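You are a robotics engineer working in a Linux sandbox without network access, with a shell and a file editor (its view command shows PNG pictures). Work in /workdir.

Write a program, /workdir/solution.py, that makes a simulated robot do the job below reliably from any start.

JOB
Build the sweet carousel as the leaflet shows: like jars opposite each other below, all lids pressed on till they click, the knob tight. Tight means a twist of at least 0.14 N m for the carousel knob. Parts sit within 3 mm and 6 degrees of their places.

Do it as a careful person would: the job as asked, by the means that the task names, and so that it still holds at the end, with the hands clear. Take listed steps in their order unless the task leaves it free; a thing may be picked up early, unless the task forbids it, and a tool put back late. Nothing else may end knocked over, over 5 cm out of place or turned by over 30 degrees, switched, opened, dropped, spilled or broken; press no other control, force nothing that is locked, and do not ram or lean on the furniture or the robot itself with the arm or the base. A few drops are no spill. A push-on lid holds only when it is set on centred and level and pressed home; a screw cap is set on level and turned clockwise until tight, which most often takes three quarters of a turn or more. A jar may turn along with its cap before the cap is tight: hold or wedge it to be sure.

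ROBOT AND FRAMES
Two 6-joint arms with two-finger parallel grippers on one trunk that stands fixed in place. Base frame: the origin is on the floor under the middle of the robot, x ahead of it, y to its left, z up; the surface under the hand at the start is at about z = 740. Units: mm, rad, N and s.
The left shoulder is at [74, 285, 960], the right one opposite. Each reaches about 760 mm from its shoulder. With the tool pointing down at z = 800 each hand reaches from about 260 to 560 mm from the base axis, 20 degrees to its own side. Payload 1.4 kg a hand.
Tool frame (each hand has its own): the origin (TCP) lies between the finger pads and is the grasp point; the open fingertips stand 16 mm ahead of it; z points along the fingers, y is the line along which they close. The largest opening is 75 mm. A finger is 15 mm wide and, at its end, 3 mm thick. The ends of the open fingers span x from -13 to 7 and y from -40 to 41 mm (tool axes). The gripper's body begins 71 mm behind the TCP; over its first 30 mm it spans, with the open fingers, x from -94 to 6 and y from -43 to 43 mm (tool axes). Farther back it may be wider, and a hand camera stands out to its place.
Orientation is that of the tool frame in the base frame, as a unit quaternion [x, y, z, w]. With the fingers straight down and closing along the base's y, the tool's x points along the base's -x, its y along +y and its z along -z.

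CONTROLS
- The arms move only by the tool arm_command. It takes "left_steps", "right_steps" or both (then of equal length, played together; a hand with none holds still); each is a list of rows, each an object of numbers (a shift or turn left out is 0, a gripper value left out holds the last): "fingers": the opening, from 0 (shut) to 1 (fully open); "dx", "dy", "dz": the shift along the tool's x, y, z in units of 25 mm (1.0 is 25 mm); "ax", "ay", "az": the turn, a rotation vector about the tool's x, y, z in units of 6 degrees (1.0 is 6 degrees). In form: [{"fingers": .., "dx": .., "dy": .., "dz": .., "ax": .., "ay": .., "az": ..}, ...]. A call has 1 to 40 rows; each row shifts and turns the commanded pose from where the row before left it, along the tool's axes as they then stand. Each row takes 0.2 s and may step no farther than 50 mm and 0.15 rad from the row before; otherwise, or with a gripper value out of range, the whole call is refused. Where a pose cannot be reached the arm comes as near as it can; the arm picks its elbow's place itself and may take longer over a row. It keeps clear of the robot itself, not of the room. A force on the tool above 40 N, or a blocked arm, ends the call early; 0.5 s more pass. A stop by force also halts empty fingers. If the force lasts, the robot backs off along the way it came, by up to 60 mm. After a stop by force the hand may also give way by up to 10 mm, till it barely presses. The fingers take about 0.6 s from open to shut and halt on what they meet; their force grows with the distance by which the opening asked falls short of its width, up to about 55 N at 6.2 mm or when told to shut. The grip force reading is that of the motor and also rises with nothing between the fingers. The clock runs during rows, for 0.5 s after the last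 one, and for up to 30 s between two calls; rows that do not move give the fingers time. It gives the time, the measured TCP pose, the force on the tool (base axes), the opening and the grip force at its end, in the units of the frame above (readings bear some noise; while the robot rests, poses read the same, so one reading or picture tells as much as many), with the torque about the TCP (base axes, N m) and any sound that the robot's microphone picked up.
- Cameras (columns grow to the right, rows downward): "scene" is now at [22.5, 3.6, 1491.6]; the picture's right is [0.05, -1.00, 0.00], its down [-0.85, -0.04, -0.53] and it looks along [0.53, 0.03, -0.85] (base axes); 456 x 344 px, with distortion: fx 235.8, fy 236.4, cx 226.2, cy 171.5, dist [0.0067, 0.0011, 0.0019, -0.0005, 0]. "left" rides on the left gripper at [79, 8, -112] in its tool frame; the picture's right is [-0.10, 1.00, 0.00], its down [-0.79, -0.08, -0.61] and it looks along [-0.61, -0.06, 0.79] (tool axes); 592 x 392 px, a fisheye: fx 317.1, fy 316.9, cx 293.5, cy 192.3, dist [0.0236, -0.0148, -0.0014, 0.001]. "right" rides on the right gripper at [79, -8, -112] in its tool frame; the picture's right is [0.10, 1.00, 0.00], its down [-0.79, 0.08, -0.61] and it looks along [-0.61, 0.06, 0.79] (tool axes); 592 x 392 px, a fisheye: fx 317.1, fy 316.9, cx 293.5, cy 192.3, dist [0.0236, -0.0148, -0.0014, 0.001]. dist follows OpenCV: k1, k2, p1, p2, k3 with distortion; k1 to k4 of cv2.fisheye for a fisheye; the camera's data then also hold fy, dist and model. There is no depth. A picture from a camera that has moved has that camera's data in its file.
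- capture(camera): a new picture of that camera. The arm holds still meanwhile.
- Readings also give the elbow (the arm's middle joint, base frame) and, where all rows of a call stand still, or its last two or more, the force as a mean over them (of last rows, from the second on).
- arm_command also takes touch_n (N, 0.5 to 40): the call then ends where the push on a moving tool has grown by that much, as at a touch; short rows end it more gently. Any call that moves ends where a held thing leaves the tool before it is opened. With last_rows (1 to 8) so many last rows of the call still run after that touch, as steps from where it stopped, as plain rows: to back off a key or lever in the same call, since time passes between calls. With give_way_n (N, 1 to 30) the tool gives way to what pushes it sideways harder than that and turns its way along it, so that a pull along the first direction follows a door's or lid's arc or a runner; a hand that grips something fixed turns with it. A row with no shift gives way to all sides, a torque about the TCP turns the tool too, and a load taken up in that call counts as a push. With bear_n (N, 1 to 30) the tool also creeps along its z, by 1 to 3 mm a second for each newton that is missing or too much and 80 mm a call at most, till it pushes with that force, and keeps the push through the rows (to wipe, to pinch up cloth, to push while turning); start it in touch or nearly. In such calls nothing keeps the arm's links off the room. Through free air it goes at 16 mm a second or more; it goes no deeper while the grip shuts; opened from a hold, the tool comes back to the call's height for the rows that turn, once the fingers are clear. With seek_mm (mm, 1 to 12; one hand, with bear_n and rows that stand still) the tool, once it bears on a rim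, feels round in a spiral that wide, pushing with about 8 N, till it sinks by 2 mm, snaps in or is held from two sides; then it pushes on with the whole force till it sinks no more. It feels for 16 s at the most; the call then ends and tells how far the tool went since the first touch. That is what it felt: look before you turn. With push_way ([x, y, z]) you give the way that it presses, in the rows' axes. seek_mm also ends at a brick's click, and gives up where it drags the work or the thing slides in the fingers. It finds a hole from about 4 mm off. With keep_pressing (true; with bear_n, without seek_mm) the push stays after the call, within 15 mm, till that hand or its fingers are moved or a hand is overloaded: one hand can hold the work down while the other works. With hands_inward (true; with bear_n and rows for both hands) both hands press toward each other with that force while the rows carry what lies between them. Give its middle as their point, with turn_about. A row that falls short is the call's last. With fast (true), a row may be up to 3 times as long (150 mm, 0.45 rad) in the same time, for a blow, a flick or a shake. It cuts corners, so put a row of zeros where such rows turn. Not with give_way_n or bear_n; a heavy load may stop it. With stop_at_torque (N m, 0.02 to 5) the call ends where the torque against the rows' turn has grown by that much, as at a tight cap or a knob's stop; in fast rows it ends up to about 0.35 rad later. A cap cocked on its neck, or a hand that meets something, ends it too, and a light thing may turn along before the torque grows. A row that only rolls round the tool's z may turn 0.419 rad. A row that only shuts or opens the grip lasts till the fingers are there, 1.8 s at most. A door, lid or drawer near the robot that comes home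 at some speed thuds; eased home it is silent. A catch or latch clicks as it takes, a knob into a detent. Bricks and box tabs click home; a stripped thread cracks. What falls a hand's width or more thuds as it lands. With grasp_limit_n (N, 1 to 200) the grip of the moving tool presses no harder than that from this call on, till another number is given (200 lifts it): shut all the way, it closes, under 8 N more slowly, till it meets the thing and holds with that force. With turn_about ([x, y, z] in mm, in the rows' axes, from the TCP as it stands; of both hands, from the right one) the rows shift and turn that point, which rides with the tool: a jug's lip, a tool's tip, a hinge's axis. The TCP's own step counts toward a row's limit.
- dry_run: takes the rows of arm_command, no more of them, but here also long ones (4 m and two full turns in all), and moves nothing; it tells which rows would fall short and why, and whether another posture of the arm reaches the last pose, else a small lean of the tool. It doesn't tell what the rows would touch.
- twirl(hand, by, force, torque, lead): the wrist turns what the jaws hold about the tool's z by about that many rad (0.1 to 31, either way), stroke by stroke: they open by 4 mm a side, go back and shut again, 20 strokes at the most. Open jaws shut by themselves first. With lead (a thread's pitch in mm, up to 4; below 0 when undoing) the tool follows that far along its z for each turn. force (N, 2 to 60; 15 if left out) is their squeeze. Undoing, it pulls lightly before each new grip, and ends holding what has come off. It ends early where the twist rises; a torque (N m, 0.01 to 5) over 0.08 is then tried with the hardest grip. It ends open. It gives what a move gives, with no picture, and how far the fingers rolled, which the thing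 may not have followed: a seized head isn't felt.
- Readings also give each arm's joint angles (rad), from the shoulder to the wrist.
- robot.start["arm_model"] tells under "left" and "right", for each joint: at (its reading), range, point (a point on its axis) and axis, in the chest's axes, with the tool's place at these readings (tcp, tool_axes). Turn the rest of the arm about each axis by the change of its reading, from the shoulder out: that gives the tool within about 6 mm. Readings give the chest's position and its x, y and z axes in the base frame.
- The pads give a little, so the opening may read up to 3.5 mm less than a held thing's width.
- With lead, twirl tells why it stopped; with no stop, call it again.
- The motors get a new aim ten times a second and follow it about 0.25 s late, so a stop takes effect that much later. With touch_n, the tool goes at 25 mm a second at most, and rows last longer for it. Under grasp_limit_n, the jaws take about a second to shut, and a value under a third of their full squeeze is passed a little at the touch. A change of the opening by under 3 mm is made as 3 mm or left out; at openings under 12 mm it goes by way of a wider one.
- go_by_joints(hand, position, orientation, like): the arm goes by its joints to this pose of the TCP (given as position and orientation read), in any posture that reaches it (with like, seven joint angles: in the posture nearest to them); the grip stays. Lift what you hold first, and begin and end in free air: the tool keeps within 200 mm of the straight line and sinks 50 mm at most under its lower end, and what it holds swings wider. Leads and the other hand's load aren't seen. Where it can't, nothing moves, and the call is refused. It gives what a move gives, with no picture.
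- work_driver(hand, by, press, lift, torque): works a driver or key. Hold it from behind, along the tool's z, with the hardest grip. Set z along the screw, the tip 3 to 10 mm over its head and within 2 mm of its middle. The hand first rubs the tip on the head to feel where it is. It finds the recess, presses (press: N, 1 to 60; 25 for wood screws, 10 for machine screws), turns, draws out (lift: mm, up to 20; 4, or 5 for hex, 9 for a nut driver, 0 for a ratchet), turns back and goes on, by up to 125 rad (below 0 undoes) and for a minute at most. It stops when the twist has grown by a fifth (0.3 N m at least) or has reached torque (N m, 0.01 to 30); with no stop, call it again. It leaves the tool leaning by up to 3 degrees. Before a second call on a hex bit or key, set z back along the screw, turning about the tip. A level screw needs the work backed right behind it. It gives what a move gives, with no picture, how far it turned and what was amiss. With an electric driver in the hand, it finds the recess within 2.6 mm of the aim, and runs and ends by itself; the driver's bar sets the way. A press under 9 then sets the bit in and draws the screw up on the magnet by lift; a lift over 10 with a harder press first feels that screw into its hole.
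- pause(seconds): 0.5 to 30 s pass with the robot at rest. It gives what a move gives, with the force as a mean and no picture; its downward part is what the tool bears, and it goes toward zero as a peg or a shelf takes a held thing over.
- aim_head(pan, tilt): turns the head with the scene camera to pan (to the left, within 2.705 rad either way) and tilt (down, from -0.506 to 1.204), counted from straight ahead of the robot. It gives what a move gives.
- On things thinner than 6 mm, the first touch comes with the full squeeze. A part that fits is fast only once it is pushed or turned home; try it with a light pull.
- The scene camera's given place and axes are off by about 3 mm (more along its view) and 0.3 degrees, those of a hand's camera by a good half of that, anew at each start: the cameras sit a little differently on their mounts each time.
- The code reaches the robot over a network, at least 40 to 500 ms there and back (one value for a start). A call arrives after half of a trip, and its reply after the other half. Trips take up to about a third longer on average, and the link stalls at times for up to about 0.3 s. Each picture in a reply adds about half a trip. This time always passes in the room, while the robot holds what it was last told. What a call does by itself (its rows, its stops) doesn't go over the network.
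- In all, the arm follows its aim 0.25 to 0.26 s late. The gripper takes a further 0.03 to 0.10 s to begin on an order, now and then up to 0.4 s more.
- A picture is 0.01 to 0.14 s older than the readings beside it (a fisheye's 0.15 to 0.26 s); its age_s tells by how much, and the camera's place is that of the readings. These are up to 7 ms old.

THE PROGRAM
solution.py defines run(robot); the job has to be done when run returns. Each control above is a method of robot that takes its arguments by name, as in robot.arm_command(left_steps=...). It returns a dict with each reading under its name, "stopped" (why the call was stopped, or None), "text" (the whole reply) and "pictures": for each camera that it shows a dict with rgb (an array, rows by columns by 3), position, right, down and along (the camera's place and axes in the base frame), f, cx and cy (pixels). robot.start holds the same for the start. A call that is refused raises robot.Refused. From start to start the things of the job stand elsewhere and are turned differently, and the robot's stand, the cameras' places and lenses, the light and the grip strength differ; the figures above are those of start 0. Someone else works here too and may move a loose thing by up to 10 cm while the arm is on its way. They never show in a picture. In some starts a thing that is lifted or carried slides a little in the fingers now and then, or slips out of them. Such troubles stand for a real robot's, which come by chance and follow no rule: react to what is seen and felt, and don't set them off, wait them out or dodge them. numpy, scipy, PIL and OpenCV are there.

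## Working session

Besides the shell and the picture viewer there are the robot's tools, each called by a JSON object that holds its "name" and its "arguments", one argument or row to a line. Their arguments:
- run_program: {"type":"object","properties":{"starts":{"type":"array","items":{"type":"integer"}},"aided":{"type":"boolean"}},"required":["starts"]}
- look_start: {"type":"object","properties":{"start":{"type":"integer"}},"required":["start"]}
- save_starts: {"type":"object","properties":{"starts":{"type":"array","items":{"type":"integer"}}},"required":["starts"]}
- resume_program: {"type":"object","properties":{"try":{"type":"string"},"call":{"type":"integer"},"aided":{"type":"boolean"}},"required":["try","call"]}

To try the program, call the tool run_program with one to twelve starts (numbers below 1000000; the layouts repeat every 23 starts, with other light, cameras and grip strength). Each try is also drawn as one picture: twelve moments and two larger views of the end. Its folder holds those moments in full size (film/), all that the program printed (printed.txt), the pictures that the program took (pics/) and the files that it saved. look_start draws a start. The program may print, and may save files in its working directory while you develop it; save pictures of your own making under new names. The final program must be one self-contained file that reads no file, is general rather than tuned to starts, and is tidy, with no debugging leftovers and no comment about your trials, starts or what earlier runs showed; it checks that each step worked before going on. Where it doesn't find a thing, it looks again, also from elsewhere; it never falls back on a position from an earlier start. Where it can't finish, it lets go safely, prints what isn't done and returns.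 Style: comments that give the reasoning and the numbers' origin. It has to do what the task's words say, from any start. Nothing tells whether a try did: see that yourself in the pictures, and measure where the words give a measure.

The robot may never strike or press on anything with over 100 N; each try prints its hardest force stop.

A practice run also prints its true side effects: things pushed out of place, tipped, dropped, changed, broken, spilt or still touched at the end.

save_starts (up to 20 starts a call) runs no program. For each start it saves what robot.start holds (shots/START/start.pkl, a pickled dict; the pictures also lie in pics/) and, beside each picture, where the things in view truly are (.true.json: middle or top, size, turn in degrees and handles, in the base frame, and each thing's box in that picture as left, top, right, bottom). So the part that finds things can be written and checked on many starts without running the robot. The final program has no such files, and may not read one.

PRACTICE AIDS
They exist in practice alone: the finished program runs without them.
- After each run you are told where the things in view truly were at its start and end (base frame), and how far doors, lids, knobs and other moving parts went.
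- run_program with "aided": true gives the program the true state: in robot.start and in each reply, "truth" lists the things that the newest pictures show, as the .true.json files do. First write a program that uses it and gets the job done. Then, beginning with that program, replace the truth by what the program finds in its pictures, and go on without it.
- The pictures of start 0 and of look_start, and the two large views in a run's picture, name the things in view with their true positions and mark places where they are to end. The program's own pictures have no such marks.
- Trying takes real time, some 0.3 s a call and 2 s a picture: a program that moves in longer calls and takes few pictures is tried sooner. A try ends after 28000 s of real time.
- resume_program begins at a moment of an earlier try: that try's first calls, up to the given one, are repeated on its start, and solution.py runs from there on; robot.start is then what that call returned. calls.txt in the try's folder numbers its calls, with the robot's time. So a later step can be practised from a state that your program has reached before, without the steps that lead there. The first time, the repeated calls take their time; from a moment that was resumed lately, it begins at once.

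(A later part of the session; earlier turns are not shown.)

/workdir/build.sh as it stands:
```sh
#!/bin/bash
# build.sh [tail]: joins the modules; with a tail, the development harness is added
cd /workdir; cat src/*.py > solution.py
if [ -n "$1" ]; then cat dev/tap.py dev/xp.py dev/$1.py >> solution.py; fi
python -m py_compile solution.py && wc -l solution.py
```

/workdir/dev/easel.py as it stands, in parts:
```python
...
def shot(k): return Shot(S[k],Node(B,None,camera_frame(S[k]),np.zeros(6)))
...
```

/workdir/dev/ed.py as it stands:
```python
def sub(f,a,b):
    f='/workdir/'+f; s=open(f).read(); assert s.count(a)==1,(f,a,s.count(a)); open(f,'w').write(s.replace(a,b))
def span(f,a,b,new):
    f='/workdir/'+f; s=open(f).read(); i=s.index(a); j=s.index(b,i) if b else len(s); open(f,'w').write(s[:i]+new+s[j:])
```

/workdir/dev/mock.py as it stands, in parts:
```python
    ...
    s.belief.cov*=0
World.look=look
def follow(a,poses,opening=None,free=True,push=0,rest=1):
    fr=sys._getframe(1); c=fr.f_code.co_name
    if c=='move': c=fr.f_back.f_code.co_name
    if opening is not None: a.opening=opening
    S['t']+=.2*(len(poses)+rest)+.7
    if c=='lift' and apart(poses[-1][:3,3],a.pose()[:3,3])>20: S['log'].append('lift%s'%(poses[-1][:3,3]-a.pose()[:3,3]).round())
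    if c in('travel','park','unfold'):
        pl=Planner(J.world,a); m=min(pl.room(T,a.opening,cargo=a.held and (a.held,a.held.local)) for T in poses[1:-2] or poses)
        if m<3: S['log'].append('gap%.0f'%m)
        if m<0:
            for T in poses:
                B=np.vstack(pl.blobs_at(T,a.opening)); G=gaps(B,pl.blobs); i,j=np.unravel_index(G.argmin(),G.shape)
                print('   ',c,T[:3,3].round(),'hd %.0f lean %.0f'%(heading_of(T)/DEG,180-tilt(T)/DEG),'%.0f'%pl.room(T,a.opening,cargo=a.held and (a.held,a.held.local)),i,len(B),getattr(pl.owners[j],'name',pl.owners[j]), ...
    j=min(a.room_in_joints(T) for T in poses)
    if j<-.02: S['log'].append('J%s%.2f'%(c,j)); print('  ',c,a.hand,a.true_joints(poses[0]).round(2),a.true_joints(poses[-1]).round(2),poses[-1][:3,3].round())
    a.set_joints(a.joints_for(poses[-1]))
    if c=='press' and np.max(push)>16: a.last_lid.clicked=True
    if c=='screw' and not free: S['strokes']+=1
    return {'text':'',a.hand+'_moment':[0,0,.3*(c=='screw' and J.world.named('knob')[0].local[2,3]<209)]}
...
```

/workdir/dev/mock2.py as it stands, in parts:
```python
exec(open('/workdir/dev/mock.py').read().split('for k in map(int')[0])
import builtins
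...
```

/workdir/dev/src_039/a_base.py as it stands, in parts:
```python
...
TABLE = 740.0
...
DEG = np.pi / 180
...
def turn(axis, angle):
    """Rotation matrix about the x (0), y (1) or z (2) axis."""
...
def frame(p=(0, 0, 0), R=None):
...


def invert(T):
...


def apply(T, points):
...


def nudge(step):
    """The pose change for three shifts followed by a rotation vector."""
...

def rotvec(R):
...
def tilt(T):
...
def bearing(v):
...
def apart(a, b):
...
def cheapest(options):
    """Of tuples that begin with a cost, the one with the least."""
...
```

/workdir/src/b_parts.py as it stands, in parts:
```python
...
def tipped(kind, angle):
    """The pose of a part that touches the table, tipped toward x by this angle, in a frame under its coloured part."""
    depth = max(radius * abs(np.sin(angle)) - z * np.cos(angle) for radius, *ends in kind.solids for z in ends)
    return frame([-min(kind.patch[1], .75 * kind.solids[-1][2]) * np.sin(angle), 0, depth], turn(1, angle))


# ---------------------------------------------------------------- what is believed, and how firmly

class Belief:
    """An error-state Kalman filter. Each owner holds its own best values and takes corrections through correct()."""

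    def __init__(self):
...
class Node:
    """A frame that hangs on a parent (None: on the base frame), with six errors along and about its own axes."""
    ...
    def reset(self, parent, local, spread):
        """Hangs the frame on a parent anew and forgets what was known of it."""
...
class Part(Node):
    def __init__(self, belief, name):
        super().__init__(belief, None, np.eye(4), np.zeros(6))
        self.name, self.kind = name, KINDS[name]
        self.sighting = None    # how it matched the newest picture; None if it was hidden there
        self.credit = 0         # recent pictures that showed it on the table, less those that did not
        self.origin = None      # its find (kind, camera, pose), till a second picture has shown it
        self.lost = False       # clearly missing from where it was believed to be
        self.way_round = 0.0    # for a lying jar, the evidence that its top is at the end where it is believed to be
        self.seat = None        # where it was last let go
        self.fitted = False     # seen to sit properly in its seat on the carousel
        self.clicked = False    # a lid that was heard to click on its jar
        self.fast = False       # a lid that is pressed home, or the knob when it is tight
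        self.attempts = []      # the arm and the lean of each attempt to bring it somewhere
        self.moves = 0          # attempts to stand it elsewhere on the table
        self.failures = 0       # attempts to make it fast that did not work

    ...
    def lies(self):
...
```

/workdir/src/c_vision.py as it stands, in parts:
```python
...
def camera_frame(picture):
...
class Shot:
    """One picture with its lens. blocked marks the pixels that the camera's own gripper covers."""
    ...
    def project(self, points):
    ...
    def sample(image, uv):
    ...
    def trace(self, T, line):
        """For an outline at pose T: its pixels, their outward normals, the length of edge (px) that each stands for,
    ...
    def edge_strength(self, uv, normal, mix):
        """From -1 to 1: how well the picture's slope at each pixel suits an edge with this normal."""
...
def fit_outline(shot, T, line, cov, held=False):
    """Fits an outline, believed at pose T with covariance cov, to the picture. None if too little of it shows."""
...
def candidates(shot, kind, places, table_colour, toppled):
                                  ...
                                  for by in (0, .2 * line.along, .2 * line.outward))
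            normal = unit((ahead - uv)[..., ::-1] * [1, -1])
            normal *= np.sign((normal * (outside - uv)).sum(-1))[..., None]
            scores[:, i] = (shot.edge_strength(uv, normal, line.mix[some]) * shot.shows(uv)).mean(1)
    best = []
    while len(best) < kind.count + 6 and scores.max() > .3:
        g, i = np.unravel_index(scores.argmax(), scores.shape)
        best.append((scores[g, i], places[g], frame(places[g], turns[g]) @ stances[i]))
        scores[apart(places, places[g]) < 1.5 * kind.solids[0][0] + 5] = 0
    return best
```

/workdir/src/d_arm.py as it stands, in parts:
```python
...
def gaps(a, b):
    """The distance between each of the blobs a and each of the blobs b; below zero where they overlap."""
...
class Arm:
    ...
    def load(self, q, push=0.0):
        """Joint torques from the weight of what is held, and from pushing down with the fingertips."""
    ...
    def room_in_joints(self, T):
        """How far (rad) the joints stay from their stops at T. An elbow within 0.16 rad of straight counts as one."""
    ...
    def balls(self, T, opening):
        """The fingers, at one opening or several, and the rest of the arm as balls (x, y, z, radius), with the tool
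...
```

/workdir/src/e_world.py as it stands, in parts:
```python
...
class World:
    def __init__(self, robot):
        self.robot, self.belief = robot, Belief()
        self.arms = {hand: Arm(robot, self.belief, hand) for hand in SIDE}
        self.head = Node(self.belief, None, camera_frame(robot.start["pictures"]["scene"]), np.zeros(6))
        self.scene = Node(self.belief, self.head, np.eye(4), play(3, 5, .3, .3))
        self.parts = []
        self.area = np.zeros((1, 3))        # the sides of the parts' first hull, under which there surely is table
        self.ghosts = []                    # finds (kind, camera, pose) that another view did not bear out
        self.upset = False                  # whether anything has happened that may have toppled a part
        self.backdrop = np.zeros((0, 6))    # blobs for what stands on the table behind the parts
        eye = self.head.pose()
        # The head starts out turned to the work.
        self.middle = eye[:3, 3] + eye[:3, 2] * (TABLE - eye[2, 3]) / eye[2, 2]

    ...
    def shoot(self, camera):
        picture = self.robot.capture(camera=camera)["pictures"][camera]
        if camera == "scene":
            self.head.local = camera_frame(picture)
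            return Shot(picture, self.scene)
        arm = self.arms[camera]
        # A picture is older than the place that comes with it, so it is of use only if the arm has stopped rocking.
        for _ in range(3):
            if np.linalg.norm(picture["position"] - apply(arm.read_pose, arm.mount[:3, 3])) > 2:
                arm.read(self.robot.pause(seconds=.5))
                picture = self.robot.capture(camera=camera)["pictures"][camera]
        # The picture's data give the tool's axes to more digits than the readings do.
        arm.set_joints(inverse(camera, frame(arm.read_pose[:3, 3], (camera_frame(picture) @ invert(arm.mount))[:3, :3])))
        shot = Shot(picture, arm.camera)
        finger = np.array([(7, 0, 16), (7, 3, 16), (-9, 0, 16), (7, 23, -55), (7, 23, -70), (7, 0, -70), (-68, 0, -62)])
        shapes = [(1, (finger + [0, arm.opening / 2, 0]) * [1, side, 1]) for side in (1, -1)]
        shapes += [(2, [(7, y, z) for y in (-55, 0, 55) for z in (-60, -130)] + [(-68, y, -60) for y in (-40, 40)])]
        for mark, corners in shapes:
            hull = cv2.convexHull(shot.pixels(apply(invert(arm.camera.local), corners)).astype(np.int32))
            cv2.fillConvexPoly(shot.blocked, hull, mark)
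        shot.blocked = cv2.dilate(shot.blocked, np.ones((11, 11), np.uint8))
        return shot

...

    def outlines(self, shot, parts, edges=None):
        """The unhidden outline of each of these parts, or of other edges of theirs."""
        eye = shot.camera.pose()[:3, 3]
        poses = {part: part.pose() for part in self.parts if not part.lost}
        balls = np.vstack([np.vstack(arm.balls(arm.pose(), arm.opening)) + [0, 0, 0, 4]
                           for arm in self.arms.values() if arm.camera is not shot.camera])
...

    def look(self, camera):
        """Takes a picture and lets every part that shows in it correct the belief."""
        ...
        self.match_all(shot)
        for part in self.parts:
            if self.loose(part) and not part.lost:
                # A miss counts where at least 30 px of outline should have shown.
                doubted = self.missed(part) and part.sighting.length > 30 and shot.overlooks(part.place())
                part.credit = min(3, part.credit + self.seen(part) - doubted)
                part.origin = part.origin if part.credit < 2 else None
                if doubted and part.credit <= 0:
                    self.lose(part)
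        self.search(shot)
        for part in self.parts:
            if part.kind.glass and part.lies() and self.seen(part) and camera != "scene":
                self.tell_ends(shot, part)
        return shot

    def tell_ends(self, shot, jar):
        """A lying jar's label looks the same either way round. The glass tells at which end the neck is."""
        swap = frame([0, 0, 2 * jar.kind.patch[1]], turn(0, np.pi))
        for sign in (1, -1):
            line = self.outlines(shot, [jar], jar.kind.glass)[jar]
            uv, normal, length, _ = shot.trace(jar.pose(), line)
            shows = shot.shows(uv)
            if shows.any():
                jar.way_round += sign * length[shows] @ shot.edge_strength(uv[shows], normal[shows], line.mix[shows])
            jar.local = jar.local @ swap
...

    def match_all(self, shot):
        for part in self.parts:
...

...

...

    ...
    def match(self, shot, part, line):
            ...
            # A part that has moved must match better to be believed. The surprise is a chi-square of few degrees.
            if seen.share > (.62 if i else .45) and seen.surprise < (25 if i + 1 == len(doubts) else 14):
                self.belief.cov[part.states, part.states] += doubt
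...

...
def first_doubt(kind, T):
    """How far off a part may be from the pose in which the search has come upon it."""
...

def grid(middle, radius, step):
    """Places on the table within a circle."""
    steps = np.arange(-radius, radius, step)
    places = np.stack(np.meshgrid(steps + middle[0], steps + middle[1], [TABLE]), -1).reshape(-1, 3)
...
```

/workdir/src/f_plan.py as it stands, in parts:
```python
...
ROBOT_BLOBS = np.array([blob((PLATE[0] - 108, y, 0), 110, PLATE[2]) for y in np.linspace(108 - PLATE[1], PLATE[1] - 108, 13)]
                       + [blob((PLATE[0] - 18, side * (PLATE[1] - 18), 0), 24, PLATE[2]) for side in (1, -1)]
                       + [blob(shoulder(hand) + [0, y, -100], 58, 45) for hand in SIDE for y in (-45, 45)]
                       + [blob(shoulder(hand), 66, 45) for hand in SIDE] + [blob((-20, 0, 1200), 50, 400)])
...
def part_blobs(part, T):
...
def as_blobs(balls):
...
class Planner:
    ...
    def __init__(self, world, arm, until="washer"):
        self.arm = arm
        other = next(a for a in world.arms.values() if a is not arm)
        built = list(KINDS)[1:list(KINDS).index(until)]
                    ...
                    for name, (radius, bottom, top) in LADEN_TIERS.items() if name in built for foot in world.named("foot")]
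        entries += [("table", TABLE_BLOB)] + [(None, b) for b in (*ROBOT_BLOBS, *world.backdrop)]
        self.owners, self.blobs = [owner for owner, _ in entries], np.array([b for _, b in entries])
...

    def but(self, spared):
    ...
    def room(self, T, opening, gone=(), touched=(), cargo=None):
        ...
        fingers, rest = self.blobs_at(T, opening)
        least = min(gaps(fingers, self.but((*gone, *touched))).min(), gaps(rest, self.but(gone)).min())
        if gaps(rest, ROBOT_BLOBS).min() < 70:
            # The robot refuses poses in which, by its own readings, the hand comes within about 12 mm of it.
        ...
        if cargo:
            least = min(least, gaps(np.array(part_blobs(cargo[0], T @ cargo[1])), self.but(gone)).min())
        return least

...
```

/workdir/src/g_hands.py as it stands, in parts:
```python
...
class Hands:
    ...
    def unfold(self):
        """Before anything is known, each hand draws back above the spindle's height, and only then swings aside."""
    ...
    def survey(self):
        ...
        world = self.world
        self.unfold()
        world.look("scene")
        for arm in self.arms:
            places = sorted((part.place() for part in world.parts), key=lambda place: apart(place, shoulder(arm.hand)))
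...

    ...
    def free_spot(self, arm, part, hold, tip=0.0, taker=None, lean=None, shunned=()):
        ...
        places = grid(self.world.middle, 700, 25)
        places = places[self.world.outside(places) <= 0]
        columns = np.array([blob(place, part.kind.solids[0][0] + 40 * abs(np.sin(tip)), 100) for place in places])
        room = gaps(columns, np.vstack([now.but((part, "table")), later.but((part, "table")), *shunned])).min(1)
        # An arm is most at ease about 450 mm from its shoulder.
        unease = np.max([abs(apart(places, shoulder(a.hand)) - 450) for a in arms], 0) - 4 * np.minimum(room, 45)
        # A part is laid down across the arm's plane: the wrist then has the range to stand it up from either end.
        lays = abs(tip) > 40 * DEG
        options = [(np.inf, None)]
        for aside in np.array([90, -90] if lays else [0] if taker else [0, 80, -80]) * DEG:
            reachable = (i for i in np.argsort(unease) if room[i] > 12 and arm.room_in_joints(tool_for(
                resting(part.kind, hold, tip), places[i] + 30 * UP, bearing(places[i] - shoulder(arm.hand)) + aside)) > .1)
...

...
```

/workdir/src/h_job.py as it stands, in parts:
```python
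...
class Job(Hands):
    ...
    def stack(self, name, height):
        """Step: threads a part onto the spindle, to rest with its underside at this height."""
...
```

```bash
cd /workdir && PYTHONPATH=dev python - <<'E'
from ed import *
# easels
sub('src/c_vision.py','''        scores[apart(places, places[g]) < 1.5 * kind.solids[0][0] + 5] = 0
    return best
''','''        scores[apart(places, places[g]) < 1.5 * kind.solids[0][0] + 5] = 0
    return best


# Two like easels stand behind the parts, one showing the leaflet and one its back. These are the corners of the fold,
# of the board's top and of the base's end, as measured in pictures, and the edges between them.
EASEL = np.array([(x, y, z) for x, z in ((-110, 0), (39, 262), (79, 0)) for y in (-210, 210)], float)
EASEL_EDGES = ((0, 1), (2, 3), (4, 5), (0, 2), (1, 3), (0, 4), (1, 5))


def find_easels(shot, middle):
    """The poses near this place in which an easel's outline is brighter just inside than just outside."""
    # Closing the picture wipes out the leaflet's drawings.
    light = np.log(cv2.morphologyEx(shot.image, cv2.MORPH_CLOSE, np.ones((7, 7))) + 10)
    centre = EASEL.mean(0)
    edges = np.vstack([np.linspace(EASEL[i], EASEL[j], 8)[1:-1] for i, j in EASEL_EDGES]) - centre

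    def best(places, angle, band):
        inside, outside = (shot.sample(light, shot.project(places[:, None] + (centre + size * edges) @ turn(2, angle).T)).min(2)
                           for size in (1 - band, 1 + band))
        costs = np.tanh((outside - inside) / .3).mean(1)
        return costs.min(), places[costs.argmin()], angle

    def refined(cost, place, angle):
        for step, band in ((5, .05), (2, .03)):
            cost, place, angle = cheapest(best(grid(place, 5 * step, step), angle + k * step / 3 * DEG, band) for k in range(-2, 3))
        return cost, place, angle

    places, poses = grid(middle, 700, 15), []
    places = places[shot.shows(shot.project(places))]
    for facing in bearing(middle) + np.array([0, np.pi]):
        cost, place, angle = cheapest(refined(*best(places, facing + off * DEG, .08)) for off in range(-45, 46, 5))
        # About half of the edges show against something darker; chance makes up a fifth at the most.
        if cost < -.25:
            poses.append(frame(place, turn(2, angle)))
            places = places[apart(places, place) > 400]
    return poses


def grid(middle, radius, step):
    """Places on the table within a circle."""
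    steps = np.arange(-radius, radius, step)
    places = np.stack(np.meshgrid(steps + middle[0], steps + middle[1], [TABLE]), -1).reshape(-1, 3)
    return places[apart(places, middle) < radius]
''')
span('src/e_world.py','\n\ndef grid(middle',None,'')
sub('src/e_world.py','''        self.backdrop = np.zeros((0, 6))    # blobs for what stands on the table behind the parts
''','''        self.easels = []                    # for each, the planes that bound it
''')
sub('src/e_world.py','''    def outlines(self, shot, parts, edges=None):''','''    def easel_room(self, blobs):
        """How far each blob is from the easels; beyond their edges it comes out somewhat too small."""
        room = np.full(len(blobs), np.inf)
        for planes in self.easels:
            extent = blobs[:, 3:] @ [np.hypot(planes[:, 0], planes[:, 1]), abs(planes[:, 2]), np.ones(len(planes))]
            room = np.minimum(room, (blobs[:, :3] @ planes[:, :3].T + planes[:, 3] - extent).max(1))
        return room

    def outlines(self, shot, parts, edges=None):''')
sub('src/f_plan.py','''[(None, b) for b in (*ROBOT_BLOBS, *world.backdrop)]''','''[(None, b) for b in ROBOT_BLOBS]''')
sub('src/f_plan.py','''        self.arm = arm
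        other =''','''        self.arm, self.easel_room = arm, world.easel_room
        other =''')
sub('src/f_plan.py','''        least = min(gaps(fingers, self.but((*gone, *touched))).min(), gaps(rest, self.but(gone)).min())
''','''        least = min(gaps(fingers, self.but((*gone, *touched))).min(), gaps(rest, self.but(gone)).min(),
                    self.easel_room(np.vstack([fingers, rest])).min())
''')
sub('src/f_plan.py','''            least = min(least, gaps(np.array(part_blobs(cargo[0], T @ cargo[1])), self.but(gone)).min())
''','''            load = np.array(part_blobs(cargo[0], T @ cargo[1]))
            least = min(least, gaps(load, self.but(gone)).min(), self.easel_room(load).min())
''')
sub('src/g_hands.py','''        self.unfold()
        world.look("scene")
''','''        self.unfold()
        world.easels = [ConvexHull(apply(T, EASEL)).equations for T in find_easels(world.look("scene"), world.middle)]
''')
sub('src/g_hands.py','''        places = places[self.world.outside(places) <= 0]
''','''        # A part that is laid down may roll, so it keeps away from the table's edge.
        lays = abs(tip) > 40 * DEG
        places = places[self.world.outside(places) <= -40 * lays]
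''')
sub('src/g_hands.py','''*shunned])).min(1)
''','''*shunned])).min(1)
        room = np.minimum(room, self.world.easel_room(columns))
''')
sub('src/g_hands.py','''        # A part is laid down across the arm's plane: the wrist then has the range to stand it up from either end.
        lays = abs(tip) > 40 * DEG
        options = [(np.inf, None)]
''','''        options = [(np.inf, None)]
        # It is laid across the arm's plane: the wrist then has the range to stand it up from either end.
''')
# rocking test
sub('src/e_world.py','''            if np.linalg.norm(picture["position"] - apply(arm.read_pose, arm.mount[:3, 3])) > 2:
''','''            if np.linalg.norm(rotvec((invert(arm.read_pose @ arm.mount) @ camera_frame(picture))[:3, :3])) > .3 * DEG:
''')
# ends of lying parts
span('src/e_world.py','        for part in self.parts:\n            if part.kind.glass and part.lies()','    def match_all','''        for part in self.parts:
            if part.lies() and self.seen(part) and camera != "scene":
                self.tell_ends(shot, part)
        return shot

    def tell_ends(self, shot, part):
        """A lying part fits nearly as well end for end: of a jar, only the faint glass tells where the neck is."""
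        ways = [part.local, end_for_end(part.kind, part.local)]
        for i, sign in enumerate((1, -1)):
            part.local = ways[i]
            seen = fit_outline(shot, ways[i], self.outlines(shot, [part])[part], np.diag(first_doubt(part.kind, ways[i]) ** 2))
            ways[i] = part.local = ways[i] @ nudge(seen.step) if seen and i else ways[i]
            line = self.outlines(shot, [part], part.kind.glass)[part]
            uv, normal, length, _ = shot.trace(ways[i], line)
            shows = shot.shows(uv)
            if shows.any():
                part.way_round += sign * length[shows] @ shot.edge_strength(uv[shows], normal[shows], line.mix[shows])
        part.local = ways[0]
        if part.way_round < 0:
            part.reset(None, ways[1], first_doubt(part.kind, ways[1]) / 2)
            part.way_round *= -1

''')
sub('src/b_parts.py','''    return frame([-min(kind.patch[1], .75 * kind.solids[-1][2]) * np.sin(angle), 0, depth], turn(1, angle))
''','''    return frame([-min(kind.patch[1], .75 * kind.solids[-1][2]) * np.sin(angle), 0, depth], turn(1, angle))


def end_for_end(kind, T):
    """The pose of a lying part after half a turn on the table about its coloured part."""
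    stance = tipped(kind, tilt(T))
    return T @ invert(stance) @ frame(R=turn(2, np.pi)) @ stance
''')
sub('src/b_parts.py','''# for a lying jar, the evidence''','''# for a lying part, the evidence''')
sub('src/e_world.py','''            if seen.share > (.62 if i else .45) and''','''            if seen.share > (.62 if i or part.lies() else .45) and''')
E
grep -n "x axis of a lying" -B2 -A3 src/b_parts.py; cat dev/lying.py | head -60; cat dev/t17.py
```

```text
236-
237-    def table_play(self, across):
238:        """The spread of its errors after a shift on the table. The x axis of a lying part points down."""
239-        return np.array([0, 1, 1, DEG, 0, 0]) * across if self.lies() else play(across)
240-
241-    def grudge(self, arm, lean):
import pickle,glob,sys,cv2,numpy as np
exec(''.join(open(f).read() for f in sorted(glob.glob('/workdir/src/*.py'))))
run,name,a,b=sys.argv[1],sys.argv[2],int(sys.argv[3]),int(sys.argv[4])
L=pickle.load(open(f'/workdir/runs/{run}/log.pkl','rb')); ims=[]; last=None
for i,(n,k,r) in enumerate(L):
    if a<=i<=b and n=='capture':
        for t in r.get('truth') or []:
            if name in t['name'] and t['tilt']>30:
                if last is None: print(t)
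                last=t
        if last is None: continue
        pic=r['pictures'][k['camera']]
        class C:
            def pose(s): return camera_frame(pic)
        sh=Shot(pic,C()); uv=sh.project(np.array([last['centre']],float))[0]; d=np.linalg.norm(pic['position']-np.array(last['centre']))
        if sh.shows(uv[None])[0]:
            w=int(pic['f']*75/d); im=cv2.getRectSubPix(pic['rgb'][...,::-1].copy(),(2*w,2*w),tuple(map(float,uv)))
            if k['camera']!='scene': im=im[::-1,::-1]
            im=cv2.resize(im,(220,220),interpolation=cv2.INTER_CUBIC); cv2.putText(im,'%d %s %d'%(i,k['camera'],d),(2,12),0,.4,(0,255,255)); ims.append(im)
ims=ims[:12]
while len(ims)%6: ims.append(ims[0]*0)
cv2.imwrite(sys.argv[5],np.vstack([np.hstack(ims[i:i+6]) for i in range(0,len(ims),6)]))
def main(robot):
    job=TAP.job=Job(robot); job.survey(); checkpoint(job,'0'); w=job.world; rng=np.random.default_rng(int(robot.start['left_position'][0]*10))
    for name in ('lemon jar','knob','mint jar','sleeve','grape jar'):
        try:
            job.empty_hands(); job.find([name])
            c,arm,lean,part=cheapest((job.planner(a).pick(p,l*DEG)[0]+(50-l)/10,a,l*DEG,p) for a in job.arms for p in w.named(name) for l in (50,44,38) if not p.lies())
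            seat=job.free_spot(arm,part,usual_hold(part.kind,lean),58*DEG)
            if seat is None: print('no spot',name); continue
            job.bring(arm,part,lean,seat._replace(aside=seat.aside*rng.uniform(-.3,1)))
            TAP.say('DROPPED',name); checkpoint(job,name[:2])
        except (Trouble,robot.Refused) as t: print('setup',name,t); continue
        n=0
        for i in range(8):
            try:
                job.empty_hands(); job.find([name])
                L=[p for p in w.named(name) if p.lies()]
                if not L: break
                n+=1; p=L[0]; TAP.say('LIES',apply(p.pose(),[0,0,p.kind.solids[-1][2]/2]),'dir %.0f'%(bearing(p.pose()[:3,2])/DEG),'ev %.1f'%p.way_round,true(name)); job.stand_up(p)
            except (Trouble,robot.Refused) as t: print(name,t)
        [job.park(a) for a in job.arms]; w.look('scene'); job.peek_at(part,0)
        print(name,'rounds',n,'tilts',[t[2] for t in true(name)])
```

```bash
cd /workdir && PYTHONPATH=dev python - <<'E'
from ed import *
sub('src/e_world.py','''            if part.lies() and self.seen(part) and camera != "scene":''','''            if part.lies() and len(part.kind.solids) > 1 and self.seen(part) and camera != "scene":''')
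sub('dev/mock.py','''World.look=look
''','''World.look=look
SC=pickle.load(open('/workdir/dev/scenes.pkl','rb')); _fe=find_easels
def find_easels(shot,mid): return _fe(Shot(SC[k],Node(Belief(),None,camera_frame(SC[k]),np.zeros(6))),mid)
''')
sub('dev/mock.py','''    j=min(a.room_in_joints(T) for T in poses)
''','''    e=min(J.world.easel_room(as_blobs(np.vstack(a.balls(T,a.opening)))).min() for T in poses)
    if e<12: S['log'].append('E%s%.0f'%(c[:3],e))
    j=min(a.room_in_joints(T) for T in poses)
''')
E
grep -n "mock" dev/mock2.py | head -3; nproc
export OMP_NUM_THREADS=1; (python dev/mock.py 14 20 7 17 4 > v/m1.txt 2>&1 &) ; python dev/mock.py 11 16 5 8 10 > v/m2.txt 2>&1; sleep 20; cat v/m1.txt v/m2.txt
```

```text
1:exec(open('/workdir/dev/mock.py').read().split('for k in map(int')[0])
2
14 t1114 l129 s22 cpu88 kL72> [16.9] Etra5 Erea5 Elif4 Etra8 wR50 (3.2,80) ltL56 ljR38 gjR44 T110 gjR38 ljR44 wlR38 PR30/23N wlL38 PL35/20N wlR44 T-180 PL35/20N wlR32 PR30/23N sL53 stL38 kR38 mjR38 mjL44 T-114 mjR38 blR44 PR25/26N blL44 PL25/25N T-120 blR32 PR25/26N
Trying again, as no arm can bring the blue lid to its place.
Trying again, as no arm can bring the blue lid to its place.
Trying again, as no arm can bring the blue lid to its place.
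Trying again, as no arm can bring the blue lid to its place.
   blue lid [747.36024599 112.1838121 ] left 713 near grape jar [573. 134.] 32:-0.16/-20 38:-0.16/-27 44:-0.16/-35 50:-0.16/-37 53:-0.16/-39 56:0.13/-36 25:-0.16/-15 60:0.14/-35 15:-0.16/-12 64:0.14/-35 68:0.14/-35 0:-0.16/-17 -15:-0.16/-27 72:0.31/-32
20 t1019 l123 s22 cpu87 wR50 (3.3,80) ltL56 gjR44 ljR44 ljL50 T-136 gjR38 wlR38 PR25/22N wlL38 PL30/23N wlR44 T180 PL30/23N wlR38 PR25/22N sL50 stL38 kL38 mjR38 mjL38 T-104 mjR38 blR38 PR35/19N blL44 PL25/26N FAIL no arm can bring the blue lid to its place
7 t1194 l138 s22 cpu108 wL32> wL50 (3.2,80) ltL56 gjR38 ljL53 ljR50 T122 gjL38 wlR38 wlL32 PL30/24N T-116 PL35/21N wlR44 wlR50 T-64 PL30/24N T-90 PL30/24N sL50 stL38 kL38 mjR38 mjL44 T-127 mjR38 blR44 T-120 PL30/23N blR44 T-120 PL30/23N blR44 T-64 PL30/23N
17 t1130 l133 s22 cpu76 wL50 (3.2,80) ltL56 ljL38 gjR38 T-98 ljR38 gjR50 wlR38 wlL38 PL30/23N wlR50 T119 wlL44 PL30/23N T90 PL30/23N T90 PL30/23N sL50 stL38 kL38 mjL38 mjR44 T-142 mjR44 blR44 blL38 PL25/26N T-120 PL25/26N blR44 T-61 PL25/26N
4 t1112 l132 s22 cpu93 gjR56> wL50 (3.2,80) ltL56 gjR38 ljL44 ljR44 T139 gjL38 wlR38 PR35/20N wlR44 PL30/23N T-111 wlR38 PR30/22N wlR44 T-90 PR30/22N sL50 stL38 kL38 mjL44 mjR38 T-134 mjR38 blR44 PR25/25N blL38 PL25/26N T-154 blR38 PR25/26N
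11 t1082 l141 s22 cpu115 mjL25> wL50 (3.3,80) ltL56 gjL38 ljL44 T-98 ljL32 T-92 gjL38 wlL38 PL35/22N wlL44 T-90 wlL38 PL35/22N T-90 wlL44 PL35/22N T-90 PL35/22N sL15 lift[30.  0. 53.] (1.9,40) stL38 [1.6] lift[30.  0. 53.] kL38 mjL38 mjL50 T-120 mjL38 blL38 PL30/25N blL50 blL-15> T-120 blL38 PL30/25N T-120 PL30/25N
16 t1257 l140 s22 cpu96 mjL44> wL50 (3.2,80) ltL56 ljL38 gjR44 gjL50 T-100 ljR38 wlL38 PL30/24N wlR44 wlL32 T-115 PL30/24N wlR38 T-61 PL30/24N T-90 PL30/24N sL50 stL38 kL38 mjL38 mjR50 T-152 mjR44 blL38 blL44 T-120 blR50 T59 PL30/23N T-120 PL30/23N T-120 PL30/23N
5 t1277 l144 s22 cpu83 ljL68> [1.6] Etra9 Erea10 Elif9 wL50 (3.2,80) ltL56 ljR38 T-90 gjR38 T-90 ljR38 T-90 gjR38 wlL38 PL30/22N wlR38 PL25/24N T-90 wlR38 PL25/24N T-90 wlR38 PL25/24N sL53 stL38 kL38 mjR50 mjL44 T-148 mjR50 blL38 blL38 T-120 blL44 T-58 PL25/26N T96 PL25/25N T86 T58 PL25/26N
8 t1094 l127 s22 cpu85 wR50 (3.3,80) ltL56 gjR38 ljR44 gjL56 T-112 ljR38 wlR38 PR25/23N wlL38 PL35/21N wlR44 T-180 PL35/21N wlR38 PR25/23N sL50 stL38 kR44 mjR38 mjL44 T-94 mjR38 blR38 PR30/22N blL38 PL25/26N T-120 blR38 PR30/22N
10 t1136 l129 s22 cpu114 wR50 (3.2,80) ltL56 ljR38 gjR44 ljL44 T-108 gjR38 wlR38 PR30/22N wlL38 PL35/21N wlR50 T108 wlL44 [2.8] PL30/24N T90 PL30/24N sR50 stL38 kR38 mjR38 mjL44 T-105 mjR60 blR38 PR25/26N blL38 PL30/23N T-120 blR38 PR25/26N
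```

```bash
cd /workdir && PYTHONPATH=dev python - <<'E'
from ed import *
span('src/c_vision.py','# Two like easels stand','def find_easels','''def prism(side_view, half_width):
    return np.array([(x, y, z) for x, z in side_view for y in (-half_width, half_width)], float)


# Two like easels stand behind the parts, one showing the leaflet and one its back. As measured in pictures: the corners
# at the fold, the board's top and the base's end; the edges between them; and the board and the pair of ribs as bodies.
EASEL = prism([(-110, 0), (39, 262), (79, 0)], 210)
EASEL_EDGES = ((0, 1), (2, 3), (4, 5), (0, 2), (1, 3), (0, 4), (1, 5))
EASEL_BODIES = prism([(-110, 0), (39, 262), (42, 260), (-107, 0)], 210), prism([(-110, 0), (5, 202), (68, 0)], 125)


''')
sub('src/g_hands.py','''        world.easels = [ConvexHull(apply(T, EASEL)).equations for T in find_easels(world.look("scene"), world.middle)]
''','''        world.easels = [ConvexHull(apply(T, body)).equations
                        for T in find_easels(world.look("scene"), world.middle) for body in EASEL_BODIES]
''')
sub('src/e_world.py','# for each, the planes that bound it','# for each of their bodies, the planes that bound it')
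E
export OMP_NUM_THREADS=1; (python dev/mock.py 14 5 > v/m1.txt 2>&1 &) ; python dev/mock.py 20 4 > v/m2.txt 2>&1; sleep 10; cat v/m1.txt v/m2.txt
```

```text
14 t1108 l129 s22 cpu78 kL72> [16.9] Erea9 wR50 (3.2,80) ltL56 ljR38 gjR44 T110 gjR38 ljR44 wlR38 PR30/23N wlL38 PL35/20N wlR44 T-180 PL35/20N wlR32 PR30/23N sL53 stL38 kR38 mjR38 mjL44 T-114 mjR38 blR44 PR25/26N blL44 PL25/25N T-120 blR32 PR25/26N
5 t1274 l144 s22 cpu76 ljL68> [1.6] wL50 (3.2,80) ltL56 ljR38 T-90 gjR38 T-90 ljR38 T-90 gjR38 wlL38 PL30/22N wlR38 PL25/24N T-90 wlR38 PL25/24N T-90 wlR38 PL25/24N sL53 stL38 kL38 mjR50 mjL44 T-148 mjR50 blL38 blL38 T-120 blL44 T-58 PL25/26N T96 PL25/25N T86 T58 PL25/26N
20 t1111 l130 s22 cpu68 blL56> [5.7] wR50 (3.3,80) ltL56 gjR44 ljR44 ljL50 T-136 gjR38 wlR38 PR25/22N wlL38 PL30/23N wlR44 T180 PL30/23N wlR38 PR25/22N sL50 stL38 kL38 mjR38 mjL38 T-104 mjR38 blR38 PR35/19N blL38 PL25/26N T-120 blR38 PR35/19N
4 t1109 l132 s22 cpu84 gjL53> wL50 (3.2,80) ltL56 gjR38 ljL44 ljR44 T139 gjL38 wlR38 PR35/20N wlR44 PL30/23N T-111 wlR38 PR30/22N wlR44 T-90 PR30/22N sL50 stL38 kL38 mjL44 mjR38 T-134 mjR38 blR44 PR25/25N blL38 PL25/26N T-154 blR38 PR25/26N
```

```bash
cd /workdir && ./build.sh t8 && rm -rf dev/src_043 && cp -r src dev/src_043
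```

```text
2500 solution.py
```

{"name": "run_program", "arguments": {
  "starts": [20,37,11,45,14],
  "aided": true
}}

```text
start 20: the program ran to its end; ended at 1506 s after 616 calls; force stops 0; side effects: none; picture: runs/043_start20/film.png
truly, at the start (base frame, mm): carousel foot middle [524.0, 93.0, 850.0], turned -92.0 degrees; nylon washer middle [399.0, 57.0, 744.0], turned 48.0 degrees; large carousel tier middle [555.0, 431.0, 755.0], turned -95.0 degrees; lemon drop jar middle [622.0, -36.0, 774.0], turned -107.0 degrees; grape drop jar middle [641.0, -137.0, 774.0], turned -92.0 degrees; lemon drop jar middle [612.0, -218.0, 774.0], turned -77.0 degrees; grape drop jar middle [470.0, -42.0, 774.0], turned 42.0 degrees; small carousel tier middle [425.0, 268.0, 770.0], turned -90.0 degrees; mint drop jar middle [382.0, 125.0, 768.0], turned -153.0 degrees; mint drop jar middle [562.0, -311.0, 768.0], turned 102.0 degrees; mint drop jar middle [445.0, -326.0, 768.0], turned -168.0 degrees; spindle sleeve middle [603.0, 207.0, 777.0], turned -148.0 degrees; large jar lid middle [450.0, -204.0, 747.0], turned -139.0 degrees; large jar lid middle [365.0, -106.0, 747.0], turned -65.0 degrees; large jar lid middle [535.0, -176.0, 747.0], turned -13.0 degrees; large jar lid middle [516.0, -387.0, 747.0], turned -103.0 degrees
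truly, at the end (base frame, mm): large carousel tier middle [524.0, 92.0, 798.0], turned -179.0 degrees; lemon drop jar middle [568.0, 138.0, 820.0], turned 112.0 degrees; grape drop jar middle [478.0, 137.0, 820.0], turned -62.0 degrees; lemon drop jar middle [479.0, 46.0, 820.0], turned -17.0 degrees; small carousel tier middle [524.0, 92.0, 918.0], turned -34.0 degrees; mint drop jar middle [475.0, 111.0, 919.0], turned -72.0 degrees; mint drop jar middle [563.0, 126.0, 919.0], turned 20.0 degrees; mint drop jar middle [535.0, 40.0, 919.0], turned 1.0 degrees; large jar lid middle [478.0, 137.0, 853.0], turned -163.0 degrees; large jar lid middle [479.0, 46.0, 853.0], turned -49.0 degrees; small jar lid middle [535.0, 40.0, 946.0], turned -50.0 degrees; small jar lid middle [563.0, 126.0, 946.0], turned 62.0 degrees; small jar lid middle [475.0, 111.0, 946.0], turned 167.0 degrees; carousel knob middle [524.0, 93.0, 965.0], turned 98.0 degrees
616 1506s end

start 37: the program ran to its end; ended at 809 s after 350 calls; force stops 0; side effects: none; picture: runs/043_start37/film.png
truly, at the start (base frame, mm): carousel foot middle [493.0, -15.0, 850.0], turned -91.0 degrees; nylon washer middle [436.0, -307.0, 744.0], turned -108.0 degrees; large carousel tier middle [515.0, 402.0, 755.0], turned 6.0 degrees; lemon drop jar middle [616.0, -121.0, 774.0], turned -87.0 degrees; grape drop jar middle [615.0, -223.0, 774.0], turned -108.0 degrees; lemon drop jar middle [606.0, -429.0, 774.0], turned 2.0 degrees; grape drop jar middle [550.0, -339.0, 774.0], turned -102.0 degrees; small carousel tier middle [404.0, 170.0, 770.0], turned -94.0 degrees; mint drop jar middle [495.0, -175.0, 768.0], turned -98.0 degrees; mint drop jar middle [510.0, -256.0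, 768.0], turned 34.0 degrees; mint drop jar middle [376.0, -472.0, 768.0], turned 32.0 degrees; spindle sleeve middle [614.0, 67.0, 777.0], turned 34.0 degrees; large jar lid middle [354.0, -4.0, 747.0], turned -40.0 degrees; large jar lid middle [381.0, -191.0, 747.0], turned -109.0 degrees; large jar lid middle [502.0, -463.0, 747.0], turned 47.0 degrees; large jar lid middle [300.0, -178.0, 747.0], turned 44.0 degrees
truly, at the end (base frame, mm): carousel foot middle [493.0, -15.0, 850.0], turned -91.0 degrees; large carousel tier middle [494.0, -15.0, 798.0], turned -9.0 degrees; lemon drop jar middle [545.0, 24.0, 820.0], turned 122.0 degrees; lemon drop jar middle [443.0, -53.0, 820.0], turned 19.0 degrees; grape drop jar middle [457.0, 36.0, 820.0], turned -93.0 degrees; small carousel tier middle [494.0, -15.0, 918.0], turned -109.0 degrees; mint drop jar middle [495.0, -175.0, 768.0], turned -98.0 degrees; mint drop jar middle [510.0, -256.0, 768.0], turned 34.0 degrees; mint drop jar middle [376.0, -472.0, 768.0], turned 32.0 degrees; large jar lid middle [457.0, 36.0, 854.0], turned -140.0 degrees; large jar lid middle [443.0, -53.0, 854.0], turned 27.0 degrees; small jar lid middle [364.0, -278.0, 747.0], turned 59.0 degrees; small jar lid middle [375.0, -84.0, 747.0], turned 175.0 degrees; small jar lid middle [294.0, -291.0, 747.0], turned 48.0 degrees; carousel knob middle [726.0, -15.0, 756.0], turned -5.0 degrees
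341 789s Trying again, as no arm can bring the knob to its place.
343 792s Trying again, as no arm can bring the knob to its place.
345 795s Trying again, as no arm can bring the knob to its place.
347 798s Trying again, as no arm can bring the knob to its place.
349 801s GIVING UP no arm can bring the knob to its place
350 809s end

start 11: the program ran to its end; ended at 1643 s after 644 calls; force stops 0; side effects: none; picture: runs/043_start11/film.png
truly, at the start (base frame, mm): carousel foot middle [403.0, 474.0, 850.0], turned -45.0 degrees; nylon washer middle [353.0, 241.0, 744.0], turned -66.0 degrees; large carousel tier middle [101.0, 752.0, 755.0], turned 21.0 degrees; lemon drop jar middle [598.0, 422.0, 774.0], turned -129.0 degrees; grape drop jar middle [498.0, 304.0, 774.0], turned -113.0 degrees; lemon drop jar middle [655.0, 314.0, 774.0], turned -39.0 degrees; grape drop jar middle [661.0, 114.0, 774.0], turned -109.0 degrees; small carousel tier middle [190.0, 510.0, 770.0], turned -41.0 degrees; mint drop jar middle [506.0, 561.0, 768.0], turned -130.0 degrees; mint drop jar middle [741.0, 266.0, 768.0], turned -125.0 degrees; mint drop jar middle [573.0, 345.0, 768.0], turned -54.0 degrees; spindle sleeve middle [521.0, 437.0, 777.0], turned 39.0 degrees; large jar lid middle [403.0, 206.0, 747.0], turned -131.0 degrees; large jar lid middle [293.0, 398.0, 747.0], turned -146.0 degrees; large jar lid middle [587.0, 230.0, 747.0], turned 21.0 degrees; large jar lid middle [449.0, 119.0, 747.0], turned -14.0 degrees
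truly, at the end (base frame, mm): large carousel tier middle [404.0, 474.0, 798.0], turned -110.0 degrees; grape drop jar middle [378.0, 531.0, 821.0], turned -111.0 degrees; lemon drop jar middle [345.0, 446.0, 820.0], turned -60.0 degrees; grape drop jar middle [432.0, 416.0, 820.0], turned 65.0 degrees; small carousel tier middle [404.0, 474.0, 918.0], turned -75.0 degrees; mint drop jar middle [457.0, 476.0, 919.0], turned 63.0 degrees; mint drop jar middle [379.0, 428.0, 919.0], turned -21.0 degrees; mint drop jar middle [378.0, 520.0, 920.0], turned -7.0 degrees; large jar lid middle [345.0, 446.0, 853.0], turned 0.0 degrees; large jar lid middle [432.0, 416.0, 854.0], turned 157.0 degrees; small jar lid middle [457.0, 476.0, 947.0], turned 0.0 degrees; small jar lid middle [379.0, 428.0, 946.0], turned 82.0 degrees; small jar lid middle [378.0, 519.0, 947.0], turned -71.0 degrees; carousel knob middle [403.0, 474.0, 965.0], turned -157.0 degrees
61 184s Trying again, as the left arm was stopped: stopped in row 6 (left hand): the held thing left the tool; the commanded pose is now the measured one.
644 1643s end

start 45: the program ran to its end; ended at 1562 s after 607 calls; force stops 0; side effects: none; picture: runs/043_start45/film.png
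truly, at the start (base frame, mm): carousel foot middle [463.0, 184.0, 850.0], turned -89.0 degrees; nylon washer middle [336.0, 187.0, 744.0], turned 2.0 degrees; large carousel tier middle [393.0, 620.0, 755.0], turned 89.0 degrees; lemon drop jar middle [510.0, 48.0, 774.0], turned -95.0 degrees; grape drop jar middle [542.0, -183.0, 774.0], turned 160.0 degrees; lemon drop jar middle [547.0, -87.0, 774.0], turned 4.0 degrees; grape drop jar middle [423.0, 61.0, 774.0], turned -91.0 degrees; small carousel tier middle [402.0, 379.0, 770.0], turned -104.0 degrees; mint drop jar middle [445.0, -34.0, 768.0], turned 6.0 degrees; mint drop jar middle [598.0, -304.0, 768.0], turned -89.0 degrees; mint drop jar middle [286.0, -25.0, 768.0], turned 94.0 degrees; spindle sleeve middle [350.0, 237.0, 777.0], turned -124.0 degrees; large jar lid middle [256.0, 223.0, 747.0], turned -88.0 degrees; large jar lid middle [366.0, -34.0, 747.0], turned -108.0 degrees; large jar lid middle [425.0, -140.0, 747.0], turned 32.0 degrees; large jar lid middle [306.0, -263.0, 747.0], turned -147.0 degrees
truly, at the end (base frame, mm): large carousel tier middle [463.0, 184.0, 798.0], turned -149.0 degrees; lemon drop jar middle [402.0, 199.0, 820.0], turned 119.0 degrees; grape drop jar middle [479.0, 245.0, 820.0], turned 62.0 degrees; grape drop jar middle [449.0, 122.0, 820.0], turned -32.0 degrees; small carousel tier middle [463.0, 184.0, 918.0], turned -25.0 degrees; mint drop jar middle [482.0, 135.0, 919.0], turned 172.0 degrees; mint drop jar middle [496.0, 225.0, 920.0], turned 145.0 degrees; mint drop jar middle [412.0, 194.0, 919.0], turned -133.0 degrees; large jar lid middle [402.0, 199.0, 853.0], turned 60.0 degrees; large jar lid middle [448.0, 122.0, 853.0], turned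 -27.0 degrees; large jar lid middle [479.0, 245.0, 854.0], turned 95.0 degrees; small jar lid middle [496.0, 225.0, 947.0], turned -175.0 degrees; small jar lid middle [482.0, 135.0, 946.0], turned -74.0 degrees; small jar lid middle [412.0, 194.0, 946.0], turned -62.0 degrees; carousel knob middle [463.0, 184.0, 965.0], turned 112.0 degrees
607 1562s end

start 14: the program ran to its end; ended at 766 s after 351 calls; force stops 0; side effects: none; picture: runs/043_start14/film.png
truly, at the start (base frame, mm): carousel foot middle [493.0, -15.0, 850.0], turned -91.0 degrees; nylon washer middle [436.0, -307.0, 744.0], turned -108.0 degrees; large carousel tier middle [515.0, 402.0, 755.0], turned 6.0 degrees; lemon drop jar middle [616.0, -121.0, 774.0], turned -87.0 degrees; grape drop jar middle [615.0, -223.0, 774.0], turned -108.0 degrees; lemon drop jar middle [606.0, -429.0, 774.0], turned 2.0 degrees; grape drop jar middle [550.0, -339.0, 774.0], turned -102.0 degrees; small carousel tier middle [404.0, 170.0, 770.0], turned -94.0 degrees; mint drop jar middle [495.0, -175.0, 768.0], turned -98.0 degrees; mint drop jar middle [510.0, -256.0, 768.0], turned 34.0 degrees; mint drop jar middle [376.0, -472.0, 768.0], turned 32.0 degrees; spindle sleeve middle [614.0, 67.0, 777.0], turned 34.0 degrees; large jar lid middle [354.0, -4.0, 747.0], turned -40.0 degrees; large jar lid middle [381.0, -191.0, 747.0], turned -109.0 degrees; large jar lid middle [502.0, -463.0, 747.0], turned 47.0 degrees; large jar lid middle [300.0, -178.0, 747.0], turned 44.0 degrees
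truly, at the end (base frame, mm): carousel foot middle [493.0, -15.0, 850.0], turned -91.0 degrees; large carousel tier middle [494.0, -15.0, 798.0], turned -4.0 degrees; lemon drop jar middle [541.0, 28.0, 820.0], turned 129.0 degrees; lemon drop jar middle [446.0, -57.0, 820.0], turned 19.0 degrees; grape drop jar middle [453.0, 33.0, 820.0], turned -94.0 degrees; small carousel tier middle [493.0, -15.0, 918.0], turned -107.0 degrees; mint drop jar middle [495.0, -175.0, 768.0], turned -98.0 degrees; mint drop jar middle [510.0, -256.0, 768.0], turned 34.0 degrees; mint drop jar middle [376.0, -472.0, 768.0], turned 32.0 degrees; large jar lid middle [453.0, 33.0, 853.0], turned -140.0 degrees; large jar lid middle [446.0, -57.0, 854.0], turned 34.0 degrees; small jar lid middle [364.0, -278.0, 747.0], turned 59.0 degrees; small jar lid middle [375.0, -84.0, 747.0], turned 175.0 degrees; small jar lid middle [294.0, -291.0, 747.0], turned 48.0 degrees; carousel knob middle [726.0, -15.0, 756.0], turned -5.0 degrees
342 748s Trying again, as no arm can bring the knob to its place.
344 750s Trying again, as no arm can bring the knob to its place.
346 753s Trying again, as no arm can bring the knob to its place.
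348 756s Trying again, as no arm can bring the knob to its place.
350 759s GIVING UP no arm can bring the knob to its place
351 766s end
```

```bash
cd /workdir && cat dev/q.py | head -30; cat tr.sh; ./tr.sh 043_start14 0 60 | cut -c1-260 | head -70
```

```text
# q.py run a b : per call the read pose, q3, the commanded step since the last call against the step made
import pickle,glob,sys
exec(''.join(open(f).read() for f in sorted(glob.glob('/workdir/src/*.py'))))
np.set_printoptions(suppress=True,precision=1,linewidth=200)
L=pickle.load(open(glob.glob(f'/workdir/runs/{sys.argv[1]}')[0]+'/log.pkl','rb'))
a,b=int(sys.argv[2]),int(sys.argv[3])
P=lambda r,h:frame(r[h+'_position'],Rotation.from_quat(r[h+'_orientation']).as_matrix())
last={h:P(L[0][2],h) for h in SIDE}
for i,(n,k,r) in enumerate(L):
    if n=='arm_command':
        h='left' if 'left_steps' in k else 'right'; aim=last[h]
        for row in k[h+'_steps']: aim=aim@nudge(np.r_[[row.get(c,0)*25 for c in('dx','dy','dz')],[row.get(c,0)*6*DEG for c in('ax','ay','az')]])
        T=P(r,h)
        if a<=i<=b: print(i,h[0],len(k[h+'_steps']),T[:3,3],'lean %.1f'%(180-tilt(T)/DEG),'cmd-got',aim[:3,3]-T[:3,3],'q3 %.2f'%inverse(h,T)[2],r[h+'_joint angles'][3],'F',np.array(r[h+'_force']),'w',r[h+'_gripper_width'],'OOR' if 'out of reach' in r['text'] else '')
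        last[h]=T
    elif a<=i<=b: print(i,n,*k.values())
#!/bin/bash
# tr.sh run from to : compact trace
f=$(ls -d /workdir/runs/$1*)/trace.txt
awk -v a=${2:-0} -v b=${3:-9999} '{n=substr($1,2)+0} n>=a&&n<=b' $f | grep -v LAYOUT | grep -v 'look [a-z]*  n' | sed 's/  */ /g; s/\[ /[/g; s/ \]/]/g' | cut -c1-150
[3 10s] look scene lt0:0.7/1*999 st0:0.8/0*999 ff0:1.0/0*999 bl0:1.0/0*999 bl1:1.0/0*999 bl2:1.0/0*999 wl0:1.0/0*999 wl1:0.8/0*999 wl2:0.8/0*999 wl3:0
[5 23s] look left st0:0.9/13 ff0:1.0/9 mj0:1.0/0*999 mj1:1.0/0*999 n 14
[7 26s] look left kk0:0.7/0*999 n 12
[10 39s] look right mj2:0.9/0*999 n 15
[13 43s] look scene ss0:0.0/1 n 10
[15 48s] lose wl3[598 -365 740]
[15 48s] look right wl3:0.9/0*132 n 9
[19 58s] lose ss0[59 -516 740]
[19 58s] look right ss0:0.0/1! n 2
[23 65s] look right ff0:0.0/0 bl0:0.0/0 bl1:0.0/0 wl1:0.0/12 wl2:0.0/10 lj0:0.0/0 mj0:0.0/0 kk0:0.0/0 n 4
[25 68s] look scene ss0:0.6/0*272 n 19
[25 68s] lose ss0[213 -291 740]
[27 77s] look left ss0:0.8/0*541 n 14
[29 81s] CHECKPOINT 0
[29 81s] bring right ww0[440 -306 740] 50 seat[497 -13 775]
[34 103s] look right ww0:0.7/0*81 n 11
[34 103s] reach right miss [-31.1 -75.7 -25.6] hd 26 down 50 q3 2.60 err[6.5 0.7 0.] t0
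[35 103s] look scene mj2:0.0/0 n 15
[37 107s] bring right ww0[422 -385 740] 50 seat[497 -13 775]
[41 119s] look right ww0:0.6/0 n 8
[42 121s] reach right miss [-1.7 -0.3 -0.8] hd -0 down 50 q3 2.64 err[5.7 1.1 0.] t0
[46 131s] look right ff0:0.6/0 ww0:0.9/0 n 3
[46 131s] inspect [-0.7 0.1 215.4] sd 0.78 tilt 0.3 err[4.1 1.3 0.4] t0 err[3.7 2.2 0.5] t0
[48 133s] look right ww0:0.9/0 n 4
[49 133s] look scene mj0:0.6/0 n 12
[49 133s] inspect [0.1 1.1 194.5] sd 0.64 tilt 0.2 err[3.9 2.4 0.5] t0 err[3.7 2.2 0.5] t0
[52 138s] in [0.7 -0.3 177.8]
[54 142s] wiggle [2. -1.5 -4.6]
[54 142s] in [0. -1.7 166.4]
[55 146s] lower [0.5 1. 79.8] hd 0 q3 1.88
[60 152s] look right kk0:0.6/0 n 8
[60 152s] fitted ww0 [0.7 0.9 0.3] tilt 0.6 share 0.97 err[4. 1.5 0.3] t0
[60 152s] PRINT Done the washer
[60 152s] CHECKPOINT 1
[60 152s] bring left lt0[518 406 740] 56 seat[497 -13 783]
```

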